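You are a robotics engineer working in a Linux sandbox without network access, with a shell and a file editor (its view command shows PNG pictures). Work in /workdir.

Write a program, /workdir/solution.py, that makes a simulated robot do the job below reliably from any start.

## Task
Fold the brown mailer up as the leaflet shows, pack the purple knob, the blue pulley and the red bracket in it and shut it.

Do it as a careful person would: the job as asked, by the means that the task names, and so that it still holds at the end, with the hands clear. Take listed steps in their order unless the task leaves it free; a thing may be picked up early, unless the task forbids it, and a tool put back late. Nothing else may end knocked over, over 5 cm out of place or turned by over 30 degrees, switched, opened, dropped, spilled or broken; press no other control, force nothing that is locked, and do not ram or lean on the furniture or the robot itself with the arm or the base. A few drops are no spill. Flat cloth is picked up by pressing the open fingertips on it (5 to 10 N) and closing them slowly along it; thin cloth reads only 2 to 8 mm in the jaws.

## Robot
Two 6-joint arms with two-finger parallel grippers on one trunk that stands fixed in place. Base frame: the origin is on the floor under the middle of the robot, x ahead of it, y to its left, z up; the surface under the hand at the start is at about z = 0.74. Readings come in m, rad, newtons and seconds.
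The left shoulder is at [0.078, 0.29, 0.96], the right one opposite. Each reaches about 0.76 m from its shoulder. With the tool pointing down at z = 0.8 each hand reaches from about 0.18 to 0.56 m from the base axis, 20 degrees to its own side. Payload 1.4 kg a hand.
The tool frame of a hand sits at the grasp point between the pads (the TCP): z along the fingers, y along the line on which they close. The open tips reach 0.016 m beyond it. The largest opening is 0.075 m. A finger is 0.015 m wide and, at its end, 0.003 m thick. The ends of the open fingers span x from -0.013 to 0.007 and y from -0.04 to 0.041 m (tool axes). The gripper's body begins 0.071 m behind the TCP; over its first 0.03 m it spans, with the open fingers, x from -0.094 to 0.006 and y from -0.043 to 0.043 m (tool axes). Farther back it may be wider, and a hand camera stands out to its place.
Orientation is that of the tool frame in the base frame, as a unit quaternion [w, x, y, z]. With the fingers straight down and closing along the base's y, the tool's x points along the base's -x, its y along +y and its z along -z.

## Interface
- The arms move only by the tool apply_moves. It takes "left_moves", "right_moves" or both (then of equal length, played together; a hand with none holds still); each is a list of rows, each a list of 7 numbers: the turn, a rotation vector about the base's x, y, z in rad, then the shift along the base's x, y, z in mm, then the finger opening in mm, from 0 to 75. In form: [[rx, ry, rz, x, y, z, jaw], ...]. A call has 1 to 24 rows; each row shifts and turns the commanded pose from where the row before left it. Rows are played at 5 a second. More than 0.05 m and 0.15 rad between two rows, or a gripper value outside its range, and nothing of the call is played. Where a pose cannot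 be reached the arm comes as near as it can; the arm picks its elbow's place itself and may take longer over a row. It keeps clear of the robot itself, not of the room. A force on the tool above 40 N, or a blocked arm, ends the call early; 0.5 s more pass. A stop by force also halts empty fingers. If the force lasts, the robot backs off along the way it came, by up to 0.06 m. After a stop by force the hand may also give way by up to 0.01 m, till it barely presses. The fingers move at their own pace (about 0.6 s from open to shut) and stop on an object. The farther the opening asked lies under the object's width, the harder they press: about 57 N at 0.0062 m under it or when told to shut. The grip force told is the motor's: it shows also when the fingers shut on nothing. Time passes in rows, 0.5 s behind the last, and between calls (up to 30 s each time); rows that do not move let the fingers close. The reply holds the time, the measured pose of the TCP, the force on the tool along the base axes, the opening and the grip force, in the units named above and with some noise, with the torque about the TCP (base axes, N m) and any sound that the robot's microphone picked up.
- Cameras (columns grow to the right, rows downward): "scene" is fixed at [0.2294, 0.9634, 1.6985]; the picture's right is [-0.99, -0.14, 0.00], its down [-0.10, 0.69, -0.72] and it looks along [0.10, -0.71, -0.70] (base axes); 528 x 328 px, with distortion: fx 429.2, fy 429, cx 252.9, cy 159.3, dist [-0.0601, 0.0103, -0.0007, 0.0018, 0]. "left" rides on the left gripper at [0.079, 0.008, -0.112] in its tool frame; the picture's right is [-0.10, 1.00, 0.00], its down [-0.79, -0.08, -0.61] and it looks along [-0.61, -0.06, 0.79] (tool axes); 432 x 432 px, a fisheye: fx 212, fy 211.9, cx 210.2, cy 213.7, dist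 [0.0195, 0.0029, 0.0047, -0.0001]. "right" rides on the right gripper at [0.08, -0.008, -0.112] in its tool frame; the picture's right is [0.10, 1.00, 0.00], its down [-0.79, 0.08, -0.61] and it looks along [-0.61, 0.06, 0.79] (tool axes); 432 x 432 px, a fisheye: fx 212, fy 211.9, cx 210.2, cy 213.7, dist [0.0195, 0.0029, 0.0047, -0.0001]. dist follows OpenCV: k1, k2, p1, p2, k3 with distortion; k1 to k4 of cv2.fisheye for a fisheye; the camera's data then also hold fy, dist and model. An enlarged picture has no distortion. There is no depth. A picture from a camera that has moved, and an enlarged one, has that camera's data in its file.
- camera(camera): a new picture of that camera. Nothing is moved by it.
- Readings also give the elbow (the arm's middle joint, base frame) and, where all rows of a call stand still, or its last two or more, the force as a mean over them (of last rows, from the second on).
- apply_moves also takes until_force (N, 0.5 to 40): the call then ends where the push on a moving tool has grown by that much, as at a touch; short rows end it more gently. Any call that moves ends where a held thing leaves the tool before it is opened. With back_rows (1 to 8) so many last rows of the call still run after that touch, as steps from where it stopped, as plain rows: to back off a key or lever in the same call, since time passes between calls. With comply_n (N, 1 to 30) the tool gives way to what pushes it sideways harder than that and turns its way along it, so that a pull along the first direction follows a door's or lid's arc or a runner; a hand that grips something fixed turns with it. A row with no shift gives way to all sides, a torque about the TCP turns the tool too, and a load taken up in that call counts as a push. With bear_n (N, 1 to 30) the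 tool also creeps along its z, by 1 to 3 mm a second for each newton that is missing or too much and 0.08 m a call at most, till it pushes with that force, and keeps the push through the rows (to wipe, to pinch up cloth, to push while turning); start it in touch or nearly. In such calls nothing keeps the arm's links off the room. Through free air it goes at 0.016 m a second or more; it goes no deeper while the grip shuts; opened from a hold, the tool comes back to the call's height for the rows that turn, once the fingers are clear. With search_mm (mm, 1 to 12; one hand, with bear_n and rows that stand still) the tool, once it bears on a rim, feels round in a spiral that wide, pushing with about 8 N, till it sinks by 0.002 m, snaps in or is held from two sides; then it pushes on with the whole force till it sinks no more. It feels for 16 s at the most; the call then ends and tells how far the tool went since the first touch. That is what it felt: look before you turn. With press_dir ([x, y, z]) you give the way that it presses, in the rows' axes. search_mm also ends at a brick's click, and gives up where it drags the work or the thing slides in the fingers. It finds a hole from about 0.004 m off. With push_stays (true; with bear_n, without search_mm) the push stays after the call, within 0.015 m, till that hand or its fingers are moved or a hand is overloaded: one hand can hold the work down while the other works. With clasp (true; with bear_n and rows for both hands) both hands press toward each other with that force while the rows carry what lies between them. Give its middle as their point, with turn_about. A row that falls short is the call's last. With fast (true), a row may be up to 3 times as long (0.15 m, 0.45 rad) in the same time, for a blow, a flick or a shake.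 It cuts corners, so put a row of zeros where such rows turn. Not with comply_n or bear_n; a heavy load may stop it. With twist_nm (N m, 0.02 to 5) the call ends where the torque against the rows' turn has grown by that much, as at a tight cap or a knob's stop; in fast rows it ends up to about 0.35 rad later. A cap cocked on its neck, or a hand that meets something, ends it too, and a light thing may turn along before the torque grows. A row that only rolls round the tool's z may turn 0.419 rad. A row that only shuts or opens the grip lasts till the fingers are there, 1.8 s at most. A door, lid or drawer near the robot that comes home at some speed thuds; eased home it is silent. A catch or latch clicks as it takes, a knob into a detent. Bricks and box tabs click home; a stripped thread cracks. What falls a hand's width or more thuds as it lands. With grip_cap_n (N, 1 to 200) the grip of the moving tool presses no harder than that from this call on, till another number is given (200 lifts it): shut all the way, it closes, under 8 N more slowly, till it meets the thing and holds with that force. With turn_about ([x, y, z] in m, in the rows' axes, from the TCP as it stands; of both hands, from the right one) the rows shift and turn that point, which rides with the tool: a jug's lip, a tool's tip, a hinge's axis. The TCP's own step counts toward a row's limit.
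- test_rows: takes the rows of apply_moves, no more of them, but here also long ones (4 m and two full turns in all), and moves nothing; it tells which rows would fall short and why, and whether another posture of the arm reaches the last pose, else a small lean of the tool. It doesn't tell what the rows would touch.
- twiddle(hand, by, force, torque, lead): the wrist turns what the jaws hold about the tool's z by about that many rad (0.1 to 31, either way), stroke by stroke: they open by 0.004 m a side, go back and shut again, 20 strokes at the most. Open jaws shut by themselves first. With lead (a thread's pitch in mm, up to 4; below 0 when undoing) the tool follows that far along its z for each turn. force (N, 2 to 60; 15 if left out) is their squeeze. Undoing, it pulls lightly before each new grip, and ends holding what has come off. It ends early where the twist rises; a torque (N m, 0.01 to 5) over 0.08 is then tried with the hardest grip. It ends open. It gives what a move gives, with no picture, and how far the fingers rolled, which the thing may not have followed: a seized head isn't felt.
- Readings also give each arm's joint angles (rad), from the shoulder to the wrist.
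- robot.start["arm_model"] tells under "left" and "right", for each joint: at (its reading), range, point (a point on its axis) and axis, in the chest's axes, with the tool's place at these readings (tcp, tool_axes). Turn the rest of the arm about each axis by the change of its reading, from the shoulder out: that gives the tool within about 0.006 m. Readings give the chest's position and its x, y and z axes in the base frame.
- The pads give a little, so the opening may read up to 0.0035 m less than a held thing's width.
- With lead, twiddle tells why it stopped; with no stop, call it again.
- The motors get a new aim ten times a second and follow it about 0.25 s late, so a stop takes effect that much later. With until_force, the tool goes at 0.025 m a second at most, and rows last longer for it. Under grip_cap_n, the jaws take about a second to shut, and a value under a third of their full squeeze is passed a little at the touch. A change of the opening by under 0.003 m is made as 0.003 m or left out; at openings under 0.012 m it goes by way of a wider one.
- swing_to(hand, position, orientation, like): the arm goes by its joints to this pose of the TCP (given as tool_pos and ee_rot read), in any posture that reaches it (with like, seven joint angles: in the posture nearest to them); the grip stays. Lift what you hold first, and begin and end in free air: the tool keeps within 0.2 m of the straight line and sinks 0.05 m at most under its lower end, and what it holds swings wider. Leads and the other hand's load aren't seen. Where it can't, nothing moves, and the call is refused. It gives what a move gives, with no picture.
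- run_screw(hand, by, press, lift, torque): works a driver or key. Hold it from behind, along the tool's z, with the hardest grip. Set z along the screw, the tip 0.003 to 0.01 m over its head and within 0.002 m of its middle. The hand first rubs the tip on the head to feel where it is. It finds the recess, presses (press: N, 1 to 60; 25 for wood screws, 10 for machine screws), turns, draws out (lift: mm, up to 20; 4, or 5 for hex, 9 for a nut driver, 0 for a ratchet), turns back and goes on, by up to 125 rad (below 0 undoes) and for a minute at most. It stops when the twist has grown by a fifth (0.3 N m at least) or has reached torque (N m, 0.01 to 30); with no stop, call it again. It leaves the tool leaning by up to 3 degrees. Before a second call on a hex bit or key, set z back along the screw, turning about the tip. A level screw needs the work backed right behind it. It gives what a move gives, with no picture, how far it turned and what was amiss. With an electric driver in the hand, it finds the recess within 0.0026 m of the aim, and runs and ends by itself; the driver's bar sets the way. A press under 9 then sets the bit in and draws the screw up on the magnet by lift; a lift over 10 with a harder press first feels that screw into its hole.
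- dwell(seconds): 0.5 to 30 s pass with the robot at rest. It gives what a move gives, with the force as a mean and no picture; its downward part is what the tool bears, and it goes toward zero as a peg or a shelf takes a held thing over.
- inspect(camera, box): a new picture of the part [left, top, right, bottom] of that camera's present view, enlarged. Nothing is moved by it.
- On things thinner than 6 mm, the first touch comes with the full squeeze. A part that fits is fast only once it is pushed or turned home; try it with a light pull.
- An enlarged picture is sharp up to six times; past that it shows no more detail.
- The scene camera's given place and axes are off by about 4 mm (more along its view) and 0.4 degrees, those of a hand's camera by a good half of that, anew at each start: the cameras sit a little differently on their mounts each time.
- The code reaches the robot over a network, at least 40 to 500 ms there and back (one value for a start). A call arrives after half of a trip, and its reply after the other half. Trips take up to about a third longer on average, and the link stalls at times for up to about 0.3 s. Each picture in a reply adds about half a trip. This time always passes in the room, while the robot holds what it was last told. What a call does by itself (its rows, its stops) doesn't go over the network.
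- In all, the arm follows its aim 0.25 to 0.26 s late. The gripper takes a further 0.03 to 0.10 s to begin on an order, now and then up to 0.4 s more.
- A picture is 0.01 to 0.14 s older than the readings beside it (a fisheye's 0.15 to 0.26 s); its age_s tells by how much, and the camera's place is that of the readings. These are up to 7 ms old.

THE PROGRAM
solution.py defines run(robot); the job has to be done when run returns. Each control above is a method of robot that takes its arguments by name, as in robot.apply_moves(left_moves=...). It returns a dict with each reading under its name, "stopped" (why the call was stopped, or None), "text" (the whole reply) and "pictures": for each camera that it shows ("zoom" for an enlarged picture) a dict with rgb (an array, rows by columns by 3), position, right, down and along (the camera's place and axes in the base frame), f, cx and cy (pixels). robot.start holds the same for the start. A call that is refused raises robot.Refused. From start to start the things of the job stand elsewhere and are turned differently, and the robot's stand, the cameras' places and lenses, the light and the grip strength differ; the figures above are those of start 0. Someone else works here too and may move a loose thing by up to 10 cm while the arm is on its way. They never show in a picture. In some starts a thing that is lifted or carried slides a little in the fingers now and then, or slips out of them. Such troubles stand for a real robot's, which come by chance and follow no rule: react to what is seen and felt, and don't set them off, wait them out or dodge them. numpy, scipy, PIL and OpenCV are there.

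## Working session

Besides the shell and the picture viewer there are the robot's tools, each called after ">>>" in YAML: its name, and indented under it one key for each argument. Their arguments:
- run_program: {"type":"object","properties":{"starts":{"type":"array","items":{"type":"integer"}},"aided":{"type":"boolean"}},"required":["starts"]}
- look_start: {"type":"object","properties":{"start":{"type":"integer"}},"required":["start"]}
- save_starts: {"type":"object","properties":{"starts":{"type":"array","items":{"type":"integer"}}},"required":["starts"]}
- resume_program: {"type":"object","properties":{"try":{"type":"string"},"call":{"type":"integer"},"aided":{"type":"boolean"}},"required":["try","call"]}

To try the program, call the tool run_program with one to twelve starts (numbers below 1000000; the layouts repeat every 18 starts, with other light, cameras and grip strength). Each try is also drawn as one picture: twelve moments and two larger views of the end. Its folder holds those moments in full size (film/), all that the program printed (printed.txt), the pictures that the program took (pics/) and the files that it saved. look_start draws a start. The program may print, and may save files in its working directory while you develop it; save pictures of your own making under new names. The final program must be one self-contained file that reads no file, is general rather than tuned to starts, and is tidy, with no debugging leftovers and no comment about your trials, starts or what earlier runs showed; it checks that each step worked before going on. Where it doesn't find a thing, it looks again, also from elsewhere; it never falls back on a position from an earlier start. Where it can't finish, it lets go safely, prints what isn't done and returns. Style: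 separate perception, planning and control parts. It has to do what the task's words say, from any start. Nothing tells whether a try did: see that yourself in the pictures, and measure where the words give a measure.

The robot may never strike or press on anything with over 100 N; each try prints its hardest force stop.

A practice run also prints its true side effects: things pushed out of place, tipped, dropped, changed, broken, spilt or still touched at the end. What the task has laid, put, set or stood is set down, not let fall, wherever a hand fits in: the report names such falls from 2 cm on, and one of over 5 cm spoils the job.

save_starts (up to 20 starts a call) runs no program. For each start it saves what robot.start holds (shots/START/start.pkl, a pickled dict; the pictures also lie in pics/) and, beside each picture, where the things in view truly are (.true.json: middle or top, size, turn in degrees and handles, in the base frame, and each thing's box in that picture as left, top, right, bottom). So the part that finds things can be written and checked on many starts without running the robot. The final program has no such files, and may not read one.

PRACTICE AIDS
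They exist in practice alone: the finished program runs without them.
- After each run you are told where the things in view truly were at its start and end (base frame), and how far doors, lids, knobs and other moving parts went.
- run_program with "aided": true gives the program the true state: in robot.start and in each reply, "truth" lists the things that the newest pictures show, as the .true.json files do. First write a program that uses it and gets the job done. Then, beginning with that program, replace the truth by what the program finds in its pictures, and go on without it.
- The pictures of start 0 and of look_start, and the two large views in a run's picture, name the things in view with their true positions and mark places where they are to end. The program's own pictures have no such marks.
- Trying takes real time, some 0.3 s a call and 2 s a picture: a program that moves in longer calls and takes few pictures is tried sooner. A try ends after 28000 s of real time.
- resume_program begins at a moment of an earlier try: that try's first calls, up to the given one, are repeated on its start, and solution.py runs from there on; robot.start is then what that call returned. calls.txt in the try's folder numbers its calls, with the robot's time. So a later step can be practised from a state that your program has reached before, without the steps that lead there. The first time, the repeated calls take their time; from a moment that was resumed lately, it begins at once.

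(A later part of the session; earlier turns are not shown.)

```bash
cd /workdir; cat dev/st2.py dev/st3.py dev/st4.py dev/st5.py
```

```text
from steps import *
def back_rest(C,g,h='left'):
    o=OTHER[h]; C.touch=('wingL','lid'); fl=at(C,o,yaw=-30,lean=(-22,25)); fw=at(C,o,yaw=-30,lean=(-15,25))
    C.ang=dict(back=50,wingL=18); C.touch=('wingL','lid','front')
    C.move({h:[g(50,18,15,10),g(45,15,18,25),g(42,12,22,40),g(42,10,24,52)]},'pitch',wait=6,ang=dict(back=42,pitch=52,front=52))
    C.move({h:[g(44,12,22,40),g(47,15,18,26)]},'26',ang=dict(back=47,pitch=26,front=26))
    C.move({o:[fw((-88,0,THICK)),fw((-88,0,45))]},'off')
    C.move({h:[g(50,18,15,10),g(52,18,15)]},'down',ang=dict(back=52,pitch=0,front=24))
    C.locate(); g.refit(52,18,15); C.touch=('wingL','lid')
    C.move({o:[fl((-35,0,45)),fl((-35,0,15)),fl((-35,0,THICK),step=10),fl((-35,0,THICK),push=(0,0,-20))]},'hold')
    C.move({h:[g(75,12,25),g(94,4,38,push=(0,0,-3))]},'94',ang=dict(back=94,wingL=4))
    C.move({h:[g(96,4,39,push=(0,0,-6))],o:[fl((-35,0,THICK)),fl((-42,0,20)),fl((-85,0,45)),at(C,o,yaw=-20,lean=(-15,30))((-100,190,110))]},'off')
    for th,l in ((122,-5),(150,-10)): C.move({h:[g(th-14,0,44,lid=l+2,push=(0,0,-6)),g(th,0,44,lid=l,push=(0,0,-6))]},str(th),ang=dict(back=th,lid=l,wingL=0))
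    C.dwell(6,'held')
    C.move({h:[g(125,0,44,lid=-5,push=(0,0,-4)),g(105,0,44,lid=-4,push=(0,0,-2)),g(88,0,44,lid=-3)]},'87',ang=dict(back=88,lid=-3))
    T=g(88,0,44,lid=-3,jaw=30); C.move({h:[T,T,T._replace(T=T.T@pose(None,[0,0,-70]))]},'free',ang=dict(back=82,lid=0))
def front3(C,h='left',V=22,top=152):
    o=OTHER[h]; C.touch=('front',); v=30; C.locate()
    H=lambda z,back=None,**k:at(C,o,yaw=-100,lean=(-14,36))((36,38,z),push=(0,0,0) if back is None else (-back,0,-V),**k)
    f=lambda u,z,push=(0,0,0),t=22,s=30,step=30:at(C,h,yaw=-90,finger=-1,jaw=24,lean=(-t,s))((u,v,z),push=push,step=step)
    far=at(C,o,yaw=-80,lean=(-13,38))((-20,90,100)); f0=at(C,h,yaw=-60,lean=(-8,15),jaw=26)
    C.move({h:[f0((-30,200,140)),f0((-125,110,100)),f(-130,70),f(-130,40),f(-127,9,step=10)],o:[far,far,far,H(75),H(20),H(THICK,step=10),H(THICK,0)]},'seat')
    def g(a,load=1):
        d=np.array([-cosd(a),sind(a)]); n=np.array([sind(a),cosd(a)]); t=np.interp(a,[90,145],[22,32]); pad=np.array([-sind(t),cosd(t)])
        tip=58.5*d-1.4*n-13*pad if a<90-t else 45.5*d-1.4*n; F=load*4*(np.array([cosd(t),sind(t)]) if a<90-t else n)
        return f(-61.5+tip[0],1.4+tip[1]-1.5,(F[0],0,F[1]),t=t,s=np.interp(a,[30,100],[30,41]),step=9),H(THICK,F[0])
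    def go(angles,tag,load=1):
        P=[g(a,load) for a in angles]; C.move({h:[p[0] for p in P],o:[p[1] for p in P]},tag,ang=dict(front=angles[-1]))
    go([24,32,40],'40'); go([48,56,64],'64'); go([72,80,90],'90'); go([100,110,120],'120'); go([128,136,144,top],'over')
    C.shot('over',o); C.dwell(6,'held'); go([140,125,110],'110',0.5)
    C.move({h:[f(-66,46,s=35),f(-73,50,s=30),f(-73,80,s=30)],o:[H(THICK,0),H(THICK,0),H(THICK,0),H(30)]},'free',ang=dict(front=85)); C.shot('free',h)
from st2 import *
from scipy.optimize import least_squares
PIV={'front':(-61.5,0),'back':(61.5,0),'lid':(119,0),'tuck':(238.6,0)}
for n,s_ in (('L',1),('R',-1)): PIV.update({'bear'+n:(91,95*s_),'fear'+n:(-91.3,95*s_),'outer'+n:(0,98.3*s_),'top'+n:(0,156.4*s_),'inner'+n:(0,163*s_),'wing'+n:(177,87*s_)})
def true_state(C):
    """box pose (6 DOF) and angles from the listed panels"""
    T={k:C.truth['brown mailer '+v] for k,v in TRUE.items() if 'brown mailer '+v in C.fresh}
    A={**{k:C.truth['brown mailer '+v]['now'] for k,v in TRUE.items() if 'brown mailer '+v in C.truth}}; free=[k for k in ('front','back','lid') if k not in T]
    m=C.truth['brown mailer']; B0=truth_box([m])
    def un(x): return B0@pose(rotv(x[3:6]/200),x[:3]),{**A,**{k:A.get(k,0)+x[6+i] for i,k in enumerate(free)}}
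    def res(x):
        B,a=un(x); PT=panel_poses(a); r=[app(B,[0,0,1.4])-1000*np.array(m['centre'])] if 'brown mailer' in C.fresh else []
        for k,t in T.items():
            F=B@PT[k]; r.append(app(F,[*PIV[k],1.4])-1000*np.array(t['pivot'])); r.append(60*(F[:3,:3]@[*PANELS[k][2],0]-t['axis']))
        return np.r_[np.ravel(r),x[6:]*0.02,x[:6]*0.002]
    o=least_squares(res,np.zeros(6+len(free))); B,a=un(o.x)
    return B,a,np.sqrt(np.mean(o.fun**2))
def flat(B): return pose(rz(np.degrees(np.arctan2(-B[0,1],B[1,1]))),[B[0,3],B[1,3],TABLE])
def pitched(a,u): return about([u,0,THICK/2],[0,1,0],np.radians(a))
def mir(h,T): return T if h=='left' else MIR@T@MIR
def vecm(h,B,v): return B[:3,:3]@(np.array(v,float)*[1,SIDE[h],1])
class Front:
    """a hand that pinches the front wall; G is the tool in the wall's flat coordinates as the left hand sees it"""
    def __init__(s,C,h,v=48,side=15,depth=28):
        s.C,s.h=C,h; R=ry(-90)@rx(-side)@rz(-90)@DOWN; s.G=pose(R,np.array([-120+depth,v,THICK/2])-R@[-1.5,0,TIP])
    def __call__(s,a=90,B=None,push=(0,0,0),jaw=0,step=14,back=0,extra=0):
        B=s.C.B if B is None else B; T=panel_poses(dict(front=a))['front']@s.G
        T=about(app(T,[0,0,TIP]),[0,1,0],np.radians(extra))@T@pose(None,[0,0,-back])
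        return Aim(B@mir(s.h,T),jaw,vecm(s.h,s.C.B,push),step)
    def refit(s,B,a):
        G=inv(panel_poses(dict(front=a))['front'])@mir(s.h,inv(B)@s.C.arm[s.h].true()); D=inv(s.G)@G
        s.C.log('front grip',np.round(app(G,[-1.5,0,TIP]),1),np.round(np.degrees(vec(D[:3,:3])),1)); s.G=G
def back_over(C,g,h='left',fore=30):
    o=OTHER[h]; fl=at(C,o,yaw=-30,lean=(-22,25)); C.touch=('wingL','lid'); C.ang=dict(back=55,wingL=18)
    C.move({o:[fl((-30,0,30)),fl((-30,0,THICK),step=10),fl((-30,0,THICK),push=(0,0,-20))]},'hold')
    C.move({h:[g(75,12,25),g(94,4,fore,push=(0,0,-3))]},'94',ang=dict(back=94,wingL=4))
    C.move({h:[g(96,4,fore,push=(0,0,-6))],o:[fl((-30,0,THICK)),fl((-42,0,20)),fl((-85,0,45)),at(C,o,yaw=-40,lean=(-15,30))((-110,190,110))]},'off')
    for th,l in ((122,-5),(152,-10)): C.move({h:[g(th-14,0,fore,lid=l+2,push=(0,0,-6)),g(th,0,fore,lid=l,push=(0,0,-6))]},str(th),ang=dict(back=th,lid=l,wingL=0))
    C.dwell(6,'held')
    C.move({h:[g(125,0,fore,lid=-5,push=(0,0,-4)),g(105,0,fore,lid=-4,push=(0,0,-2)),g(84,2,fore,lid=-2)]},'84',ang=dict(back=84,lid=-2))
def front_tilt(C,g,h='left',fore=30,lift=120,air=pose(rz(18),[385,10,TABLE])):
    C.locate(); g.refit(89,2,fore); C.touch=('wingL','lid'); C.ang=dict(back=80)
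    C.move({h:[g(76,5,fore,lift=20),g(68,7,fore,lift=50),g(60,8,fore,lift=lift,B=air,step=20)]},'tilt',ang=dict(back=68,lid=0,tilt=14,lift=lift),wait=2); C.B=air
def front_pinch(C,g,h='left',fore=30,t=50,lift=120,goal=pose(None,[395,-20,TABLE])):
    o=OTHER[h]; f=Front(C,o,56,22); C.touch=('wingL','lid','front'); air=C.B
    B,A=(air@pose(None,[0,0,lift])@pitched(14,61.5),{}) if C.robot is None else true_state(C)[:2]
    tilt=np.degrees(np.arcsin(-B[2,0])); level=B@inv(pitched(tilt,61.5)); C.B=flat(level); C.log('air',tilt,inv(air)@level)
    E=app(inv(C.B)@B@panel_poses(A)['front'],[-120,SIDE[o]*56,1.4]); R=ry(-t)@rx(-22)@rz(-90)@DOWN
    k=lambda du,dz,step=30:Aim(C.B@about([0,SIDE[o]*56,E[2]],[1,0,0],np.arcsin(B[2,1]))@mir(o,pose(R,np.array([E[0]+du,56,E[2]+dz])-R@[-1.5,0,TIP])),46,np.zeros(3),step)
    C.move({o:[k(-25,25)]},'pre'); C.shot('air',o); C.move({o:[k(-16,2),k(28,0,step=10)]},'fork'); C.shot('fork',o)
    T=f(90-t-26,level@pitched(26,61.5))
    C.move({o:[T._replace(T=lerp(k(28,0).T,T.T,0.7),jaw=40),T._replace(jaw=12),T]},'pinch',wait=3,ang=dict(tilt=26,front=14,back=80))
    if C.robot: B,A,e=true_state(C); f.refit(B,A['front'])
    D=inv(air@pose(None,[0,0,lift]))@level; L=[];F=[]
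    for w in np.linspace(0,1,15)[1:]:
        Bw=lerp(air,goal,np.interp(w,[.3,.9],[0,1])); z=lift*np.interp(w,[.3,1],[1,0]); th=np.interp(w,[0,1],[60,80])
        L.append(g(th,np.interp(w,[0,1],[8,3]),fore,lift=z,B=Bw,step=40)); F.append(f(np.interp(w,[0,.3,.8],[14,50,90]),Bw@pose(None,[0,0,z])@lerp(D,np.eye(4),min(1,w*1.5))@pitched((80-th)*26/20,61.5),step=40))
    C.move({h:L,o:F},'down',ang=dict(front=90,tilt=0,lift=0)); C.B=goal
    C.move({o:[F[-1]._replace(push=np.array([0,0,-8.]))]},'press')
    T=L[-1]._replace(jaw=30,step=20); C.move({h:[T,T,T._replace(T=T.T@pose(None,[0,0,-60]))]},'free')
    if C.robot: B,A,e=true_state(C); f.refit(B,A['front'])
    C.move({o:[f(90),f(90,push=(0,0,-12))]},'placed'); C.shot('placed',h); C.locate()
    return f

def back_crease(C,g,h='left',fore=30,top=156):
    o=OTHER[h]; C.touch=('wingL','lid','back'); C.ang=dict(back=96,wingL=4); p=at(C,o,yaw=-40,lean=(0,20))
    C.move({h:[g(110,2,fore,lid=-2,push=(0,0,-6)),g(124,0,fore,lid=-4,push=(0,0,-6)),g(138,0,fore,lid=-6,push=(0,0,-6))],o:[p((-40,240,120)),p((45,220,90))]},'138',ang=dict(back=132,lid=0,wingL=0))
    def k(a,F,dz=0): return p((61.5-47*cosd(180-a)+1.4*sind(a),40,1.4+47*sind(a)+1.4+dz),push=(0,0,-F),step=30 if dz else 8)
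    C.move({o:[p((36,130,65)),k(134,0,18),k(136,3)]},'land')
    C.move({o:[k(143,6),k(150,8),k(top,9)],h:[g(143,-1,fore,lid=-8,push=(0,0,-4)),g(148,-3,fore,lid=-10,push=(0,0,-4)),g(152,-5,fore,lid=-10,push=(0,0,-4))]},'crease',ang=dict(back=top,lid=-10))
    C.dwell(9,'held')
    C.move({o:[k(146,0),k(140,0,25),p((36,130,70)),p((30,230,100))],h:[g(142,0,fore,lid=-6,push=(0,0,-5))]},'off',ang=dict(back=136,lid=0))
    C.move({h:[g(125,0,fore,lid=-4,push=(0,0,-4)),g(105,0,fore,lid=-3,push=(0,0,-2)),g(90,2,fore,lid=-1)],o:[at(C,o,yaw=-40,lean=(-15,25))((-110,190,160))]},'90',ang=dict(back=90,lid=-1))
from st3 import *
from body import FINGER
def _edges():
    z=np.arange(16,-41,-2.); zs=[16,8,0,-10,-20,-30,-41][::-1]; b=np.interp(z,zs,[-7,-15,-23,-32,-42,-52,-70][::-1]); t=np.interp(z,zs,[2.5,4,5.5,9,13,18,22][::-1])
    return np.array([(x,y,zz) for zz,bb,tt in zip(z,b,t) for x in np.linspace(bb,5,6) for y in (0,tt)])
EDGES=_edges()
def inside(P,poly):
    a=poly; d=np.roll(poly,-1,0)-a; w=P[:,None,:2]-a
    return (((w[...,1]<0)!=(w[...,1]<d[:,1]))&(w[...,0]<d[:,0]*w[...,1]/np.where(d[:,1]==0,1e-9,d[:,1]))).sum(1)%2==1
def against(panel,ang,spot,R,jaw=0,finger=0,gap=0):
    """tool pose (box frame, left-hand view) whose finger touches the panel's underside, the tip over `spot`"""
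    F=panel_poses(ang)[panel]; T=pose(R,app(F,[*spot,0])-R@[-1.5,finger*jaw/2,TIP]); f=EDGES+[0,jaw/2,0]
    P=app(inv(F)@T,np.concatenate([f*[1,s,1] for s in ((finger,) if finger else (1,-1))])); d=P[inside(P,PANELS[panel][3]),2].max()
    return pose(None,-(d+gap)*F[:3,2])@T
def A_(C,h,T,jaw=0,push=(0,0,0),step=14): return Aim(C.B@mir(h,T),jaw,vecm(h,C.B,push),step)
def table(keys,x):
    K=np.array(keys,float); return [np.interp(x,K[:,0],K[:,i]) for i in range(1,K.shape[1])]
def sync(C,f=None):
    if C.robot is None: return
    B,A,e=true_state(C); C.B=flat(B); C.ang={**C.ang,'front':A['front'],'back':A['back']}
    if f: f.refit(B,A['front'])
def side_ang(C,h,**kw): return {(k+('L' if h=='left' else 'R') if k not in('front','back','lid','tuck') else k):v for k,v in kw.items()}
def ears(C,h,top=152):
    W=dict(front=C.ang['front'],back=C.ang['back']); S=lambda **k:side_ang(C,h,**k); p=at(C,h)
    def e(name,a,F=1.5,step=14):
        keys=[(0,0,-6,14),(45,0,-10,16),(90,0,-18,22),(155,0,-14,22)] if name=='fear' else [(0,0,0,46),(45,0,-18,44),(70,-20,-24,44),(100,-75,-20,39),(155,-85,-20,36)]
        y,lu,lv=table(keys,a); ang=dict(W,**{name+'L':a}); T=against(name+'L',ang,(-61.5-28 if name=='fear' else 61.5+21,95+42),attitude(y,(lu,lv)))
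        return A_(C,h,T,0,F*panel_poses(ang)[name+'L'][:3,2],step)
    up=lambda A,d,step=30:A._replace(T=pose(None,vecm(h,C.B,d))@A.T,push=np.zeros(3),step=step)
    C.touch=tuple(S(fear=0)); s=e('fear',-18,0)
    C.move({h:[p((-20,215,110),lean=(-15,35)),up(s,(0,10,55)),s]},'f0')
    C.move({h:[e('fear',a) for a in(0,20,40,60,80,100)]},'f100',ang=S(fear=100))
    C.move({h:[e('fear',a) for a in(118,135,top)]},'fover',ang=S(fear=top),wait=10)
    s=e('fear',95,0); C.move({h:[e('fear',125,0),s,up(s,(0,12,45))]},'foff',ang=S(fear=85))
    C.touch=tuple(S(bear=0)); s=e('bear',-20,0)
    C.move({h:[p((0,175,70),lean=(-5,40)),up(s,(0,45,10)),s]},'b0')
    C.move({h:[e('bear',a) for a in(0,20,40,60,80,100)]},'b100',ang=S(bear=100))
    C.move({h:[e('bear',a) for a in(118,135,top)]},'bover',ang=S(bear=top),wait=10)
    s=e('bear',95,0); C.move({h:[e('bear',125,0),s,up(s,(-10,30,35))]},'boff',ang=S(bear=85))
def flap(C,h,f,wall=86,u=-22,lift=50):
    o=OTHER[h]; S=lambda **k:side_ang(C,h,**k); C.touch=tuple(S(inner=0,outer=0,top=0,fear=0,bear=0)); p=at(C,h); down=(0,0,-12)
    def k(a,t=0,i=0,lv=50,d=42,J=0,F=0,gap=None,step=12):
        ang=dict(outerL=a,topL=t,innerL=i); R=attitude(0,(np.interp(a+t,[60,135],[-10,-19]),lv)); PT=panel_poses(ang)
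        for _ in range(1 if gap is None else 4):
            T=against('innerL',ang,(u,163+d),R,J,-1)
            if gap is not None:
                P=app(T,(EDGES+[0,J/2,0])); P=P[P[:,2]<max(60,P[:,2].min()+1)]; J=float(np.clip(J+(99.7+gap-P[:,1].min())/cosd(lv),0,74))
        return A_(C,h,T,J,F*PT['innerL'][:3,2],step)
    C.move({h:[p((u-10,250,45),lean=(-10,50)),p((u-10,240,5),lean=(-10,50))],o:[f(wall),f(wall,pose(None,[0,0,lift])@C.B,step=20)]},'lift',ang=dict(tilt=23,front=wall-23))
    C.move({h:[p((u-10,205,5),lean=(-10,50),step=10)]},'under')
    C.move({h:[k(17),k(21),k(25),k(28)],o:[f(wall,pose(None,[0,0,lift*w])@C.B,step=20) for w in(.7,.35,0)]+[f(wall,push=down)]},'down',ang=S(tilt=0,front=wall,outer=28) if 0 else {**S(outer=28),'tilt':0,'front':wall})
    C.move({h:[k(a,lv=np.interp(a,[30,60,90],[50,45,30]),F=1) for a in(40,52,64,77,90)]},'up',ang=S(outer=90)); C.shot('up',o)
    C.move({h:[k(90,20,lv=28,F=2.5),k(90,45,lv=25,J=25,F=3),k(90,68,lv=23,J=50,F=3,gap=20)],o:[f(90,push=down)]},'t68',ang=S(top=68))
    C.move({h:[k(90,90,lv=20,J=60,F=3,gap=10)]},'t90',ang=S(top=90)); C.shot('t90',o)
    C.move({h:[k(90,90,15,lv=15,J=60,F=3,gap=3,step=6),k(90,90,32,lv=9,J=50,F=3,gap=0,step=6)]},'i32',ang=S(inner=32))
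    C.move({h:[k(90,90,47,lv=3,J=40,F=2,gap=0,step=5),k(90,90,62,lv=0,J=30,F=1,gap=0,step=5)]},'i62',ang=S(inner=62)); C.shot('i62',o)
    E=k(90,90,90,lv=0,J=10,gap=0,step=5)
    C.move({h:[k(90,90,76,lv=0,J=20,gap=0,step=5),E,E._replace(jaw=0)]},'shut',ang=S(inner=90),wait=4); C.log(C.r['text'][-300:]); C.shot('shut',o)
    C.move({h:[E._replace(jaw=30)]},'open',wait=4)

def nudge(C,h,to=96):
    C.touch=tuple(side_ang(C,h,wing=0)); R=attitude(0,(0,50)); p=at(C,h,lean=(0,50)); b=C.ang['back']
    k=lambda a,F=0:A_(C,h,against('wingL',dict(back=a),(185,116),R),0,(-F,0,0))
    s=k(min(b,80)-10); out=lambda A,d:A._replace(T=pose(None,vecm(h,C.B,d))@A.T,step=30,push=np.zeros(3))
    C.move({h:[p((10,190,100)),out(s,(0,55,0)),s]},'n0')
    C.move({h:[k(82,1),k(90,1.5),k(to,1.5)]},'nudge',ang=dict(back=92),wait=3)
    C.move({h:[k(84),out(k(84),(0,60,0))]},'noff',ang=dict(back=90))
from st4 import *
def full(C,tag,n='L'):
    if C.robot: B,a,e=true_state(C); C.log('  >',tag,' '.join(f'{k}={a[k]:.1f}' for k in('front','back','lid')+tuple(k+n for k in('bear','fear','outer','top','inner'))),[l for l in C.r['text'].split('\n') if any(w in l.lower() for w in('click','sound','hear','thud'))])
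def curler(C,h,u=-22,fore=(-10,-19)):
    def k(a,t=0,i=0,lv=50,d=42,J=0,F=0,gap=None,step=12):
        ang=dict(outerL=a,topL=t,innerL=i); R=attitude(0,(np.interp(a+t,[60,135],fore),lv)); PT=panel_poses(ang)
        for _ in range(1 if gap is None else 4):
            T=against('innerL',ang,(u,163+d),R,J,-1)
            if gap is not None:
                P=app(T,(EDGES+[0,J/2,0])); P=P[P[:,2]<max(60,P[:,2].min()+1)]; J=float(np.clip(J+(99.7+gap-P[:,1].min())/cosd(lv),0,74))
        return A_(C,h,T,J,F*PT['innerL'][:3,2],step)
    return k
def nudge2(C,h,lid=6,wait=3):
    C.touch=tuple(side_ang(C,h,wing=0)); R=attitude(0,(0,50)); p=at(C,h,lean=(0,50)); b=C.ang['back']; l0=C.ang.get('lid',0)
    k=lambda a,l,F=0:A_(C,h,against('wingL',dict(back=a,lid=l),(185,112),R),0,(-F,0,0))
    s=k(min(b,80)-10,l0); out=lambda A,d:A._replace(T=pose(None,vecm(h,C.B,d))@A.T,step=30,push=np.zeros(3))
    C.move({h:[p((10,200,100)),out(s,(0,55,0)),s]},'n0')
    C.move({h:[k(82,l0,1),k(90,l0,1.5)]+[k(93,l,1.5) for l in np.linspace(l0,lid,4)]},'nudge',ang=dict(back=92,lid=lid),wait=wait); full(C,'n')
    C.move({h:[k(90,lid*.6),k(82,lid*.4),out(k(82,lid*.4),(0,60,0))]},'noff',ang=dict(back=85,lid=lid*.4)); full(C,'n')
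def roll(C,h,f,u=-22):
    o=OTHER[h]; S=lambda **k:side_ang(C,h,**k); C.touch=tuple(S(inner=0,outer=0,top=0,fear=0,bear=0)); p=at(C,h,lean=(-10,50)); down=(0,0,-12); k=curler(C,h,u)
    def go(aims,tag,**kw): C.move(aims,tag,**kw); full(C,tag)
    go({h:[p((u-10,250,90)),p((u-10,245,30)),p((u-10,235,5)),p((u-10,205,5),step=10)],o:[f(92,push=down)]},'under')
    go({h:[k(25)]+[k(a,lv=np.interp(a,[30,60,90],[50,45,30]),F=1) for a in(40,52,64,77,90)]},'up',ang=S(outer=90))
    go({h:[k(90,20,lv=28,F=2.5),k(90,45,lv=25,J=25,F=3),k(90,68,lv=23,J=50,F=3,gap=20)]},'t68',ang=S(top=68))
    go({h:[k(90,90,lv=20,J=60,F=3,gap=10)]},'t90',ang=S(top=90))
    go({h:[k(90,90,15,lv=15,J=60,F=3,gap=3,step=6),k(90,90,32,lv=9,J=50,F=3,gap=0,step=6)]},'i32',ang=S(inner=32))
    go({h:[k(90,90,47,lv=3,J=40,F=2,gap=0,step=5),k(90,90,62,lv=0,J=30,F=1,gap=0,step=5)]},'i62',ang=S(inner=62))
    E=k(90,90,90,lv=0,J=10,gap=0,step=5)
    go({h:[k(90,90,76,lv=0,J=20,gap=0,step=5)]},'i76',ang=S(inner=76),wait=2)
    go({h:[E._replace(jaw=12)]},'j12',ang=S(inner=90),wait=3)
    go({h:[E._replace(jaw=0)]},'shut',wait=4)
    go({h:[E._replace(jaw=30)]},'open',wait=4)
def cap(C,h,n,jaw=0,wait=6):
    a=C.arm[h]; C.move({h:[Aim(a.goal,jaw,a.push,10)]},f'cap{n}',wait=wait,grip_cap_n=n)
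def let_go(C,h,jaw=30,back=60):
    a=C.arm[h]; T=Aim(a.goal,a.jaw,np.zeros(3),20); O=T._replace(jaw=jaw)
    return [T,O,O,O._replace(T=O.T@pose(None,[0,0,-back]))]
def push_back(C,h,F=6):
    C.touch=tuple(side_ang(C,h,wing=0,bear=0,back=0))+C.touch; R=attitude(0,(0,55)); p=at(C,h,lean=(0,50))
    k=lambda a,F=0,gap=0,step=10:A_(C,h,against('back',dict(back=a),(61.5+30,72),R,gap=gap),0,(-F,0,0),step)
    out=lambda A,d:A._replace(T=pose(None,vecm(h,C.B,d))@A.T,step=30,push=np.zeros(3)); s=k(78,gap=14,step=20)
    C.move({h:[p((-20,190,100)),out(s,(-20,115,20)),out(s,(0,105,0)),s]},'pb0')
    C.move({h:[k(82,1),k(88,3),k(92,F)]},'push',ang=dict(back=92),wait=3); full(C,'push')
    return [k(90),s,out(s,(0,105,0))]
def clamp_ears(C,h,f,J=1.9,fork=True):
    o=OTHER[h]; S=lambda **k:side_ang(C,h,**k); C.touch=tuple(S(fear=0,bear=0,front=0)); p=at(C,h,lean=(-28,0)); n=S(x=0).popitem()[0][1]
    if fork: C.move({h:[p((-10,150,100),jaw=40),p((-12,96,75),jaw=40),p((4,96,16),jaw=40,step=14)],o:[f(92,push=(0,0,-8))]},'fork'); C.shot('fork',o)
    C.move({h:[p((4,95,16),jaw=15),p((4,95,16),jaw=J)]},'light',wait=4); full(C,'light',n); C.log(C.r[h+'_grip_force'],C.r[h+'_grip_width'])
    C.move({h:[p((-1,95,4),step=4,jaw=J),p((-1,95,4),push=(-2,0,-8),jaw=J)]},'drag',wait=2,ang=dict(back=92)); full(C,'drag',n); C.log(C.r[h+'_grip_force'],C.r[h+'_grip_width'])
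    C.move({h:[p((-1,95,4),push=(0,0,-8))]},'hard',wait=4); full(C,'hard',n); C.log(C.r[h+'_grip_force'],C.r[h+'_grip_width'])
    C.move({o:let_go(C,o)},'let go'); full(C,'let go',n)
class Rigid:
    """a hand that holds the box rigidly"""
    def __init__(s,C,h):
        s.C,s.h=C,h; s.G=inv(C.B)@(C.arm[h].true() if C.robot else C.arm[h].goal)
    def __call__(s,roll=0,F=0,B=None,step=14):
        k=SIDE[s.h]; T=about([0,k*98.3,1.4],[-k,0,0],np.radians(roll))
        return Aim((s.C.B if B is None else B)@T@s.G,0,np.array([0,0,-float(F)]),step)
def side(C,h,H,u=-22):
    o=OTHER[h]; S=lambda **k:side_ang(C,h,**k); C.touch=tuple(S(inner=0,outer=0,top=0,fear=0,bear=0))+C.keep; p=at(C,h,lean=(-10,50)); k=curler(C,h,u,(-12,-24)); n=S(x=0).popitem()[0][1]
    def go(aims,tag,**kw): C.move(aims,tag,**kw); full(C,tag,n)
    go({h:[p((u-10,215,90)),p((u-10,250,45)),p((u-10,240,5))],o:[H(0,2),H(4),H(8)]},'tilt')
    go({h:[p((u-10,205,5),step=10)]},'under')
    go({h:[k(14),k(18),k(22),k(26),k(30)],o:[H(5),H(2),H(0),H(0,10)]},'down',ang=S(outer=28))
    go({h:[k(a,lv=np.interp(a,[30,60,90],[50,45,30]),F=1) for a in(40,52,64,77,90)]},'up',ang=S(outer=90))
    go({h:[k(90,20,lv=28,F=2.5),k(90,45,lv=25,J=25,F=3),k(90,68,lv=23,J=50,F=3,gap=20),k(90,90,lv=20,J=60,F=3,gap=10)]},'t90',ang=S(top=90))
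    go({h:[k(90,90,15,lv=15,J=60,F=3,gap=3,step=6),k(90,90,32,lv=9,J=50,F=3,gap=0,step=6)]},'i32',ang=S(inner=32))
    go({h:[k(90,90,47,lv=3,J=40,F=2,gap=0,step=5),k(90,90,62,lv=0,J=30,F=1,gap=0,step=5)]},'i62',ang=S(inner=62))
    E=k(90,90,90,lv=0,J=10,gap=0,step=5)
    go({h:[k(90,90,76,lv=0,J=20,gap=0,step=5)]},'i76',ang=S(inner=76),wait=2)
    go({h:[E._replace(jaw=0)]},'shut',ang=S(inner=90),wait=4)
    go({h:[E._replace(jaw=30)]},'open',wait=4)
def ears2(C,h,top=152):
    W=dict(front=C.ang['front'],back=C.ang['back']); S=lambda **k:side_ang(C,h,**k); p=at(C,h)
    def e(name,a,F=1.5,step=14):
        keys=[(-15,0,-2,16),(55,0,-17,18),(152,0,-22,21)] if name=='fear' else [(-15,68,-3,44),(152,68,-33,43)]
        y,lu,lv=table(keys,a); ang=dict(W,**{name+'L':a}); T=against(name+'L',ang,(-61.5-30 if name=='fear' else 61.5+30,95+42),attitude(y,(lu,lv)))
        return A_(C,h,T,0,F*panel_poses(ang)[name+'L'][:3,2],step)
    up=lambda A,d,step=30:A._replace(T=pose(None,vecm(h,C.B,d))@A.T,push=np.zeros(3),step=step)
    C.touch=tuple(S(fear=0))+C.keep; s=e('fear',-18,0)
    C.move({h:[up(s,(0,10,55)),s]},'f0')
    C.move({h:[e('fear',a) for a in(0,20,40,60,80,100,118,135,top)]},'fover',ang=S(fear=top),wait=8)
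    s=e('fear',95,0); C.move({h:[e('fear',125,0),s,up(s,(0,20,45))]},'foff',ang=S(fear=85))
    C.touch=tuple(S(bear=0))+C.keep; s=e('bear',-20,0)
    C.move({h:[up(s,(-60,45,25)),up(s,(0,40,5)),s]},'b0')
    C.move({h:[e('bear',a) for a in(0,20,40,60,80,100,118,135,top)]},'bover',ang=S(bear=top),wait=8)
    s=e('bear',95,0); C.move({h:[e('bear',125,0),s,up(s,(-5,50,25))]},'boff',ang=S(bear=85))
def grab_wall(C,h):
    p=at(C,h,lean=(-28,0)); C.keep=tuple(side_ang(C,h,outer=0,inner=0,top=0,fear=0,bear=0)); C.touch=C.keep
    C.move({h:[p((-25,95,85),jaw=40),p((-5,95,24),jaw=40,step=14)]},'fork'); C.move({h:[p((-5,95,24),jaw=15),p((-5,95,24))]},'grab',wait=3); sync(C)
    return Rigid(C,h)
def press_top(C,h):
    n='L' if h=='left' else 'R'; G=C.arm[h].goal; p=at(C,h,yaw=-70,lean=(-18,0))
    C.move({h:[Aim(G@pose(None,[0,0,-60]),30,np.zeros(3),20),p((-10,93,80))]},'pre'); full(C,'pre',n)
    C.move({h:[p((-5,93,62),step=6),p((-5,93,61),push=(0,0,-19))]},'press',wait=5); full(C,'press',n)
    C.move({h:[p((-5,93,62)),p((-10,93,85))]},'off'); full(C,'off',n)
```

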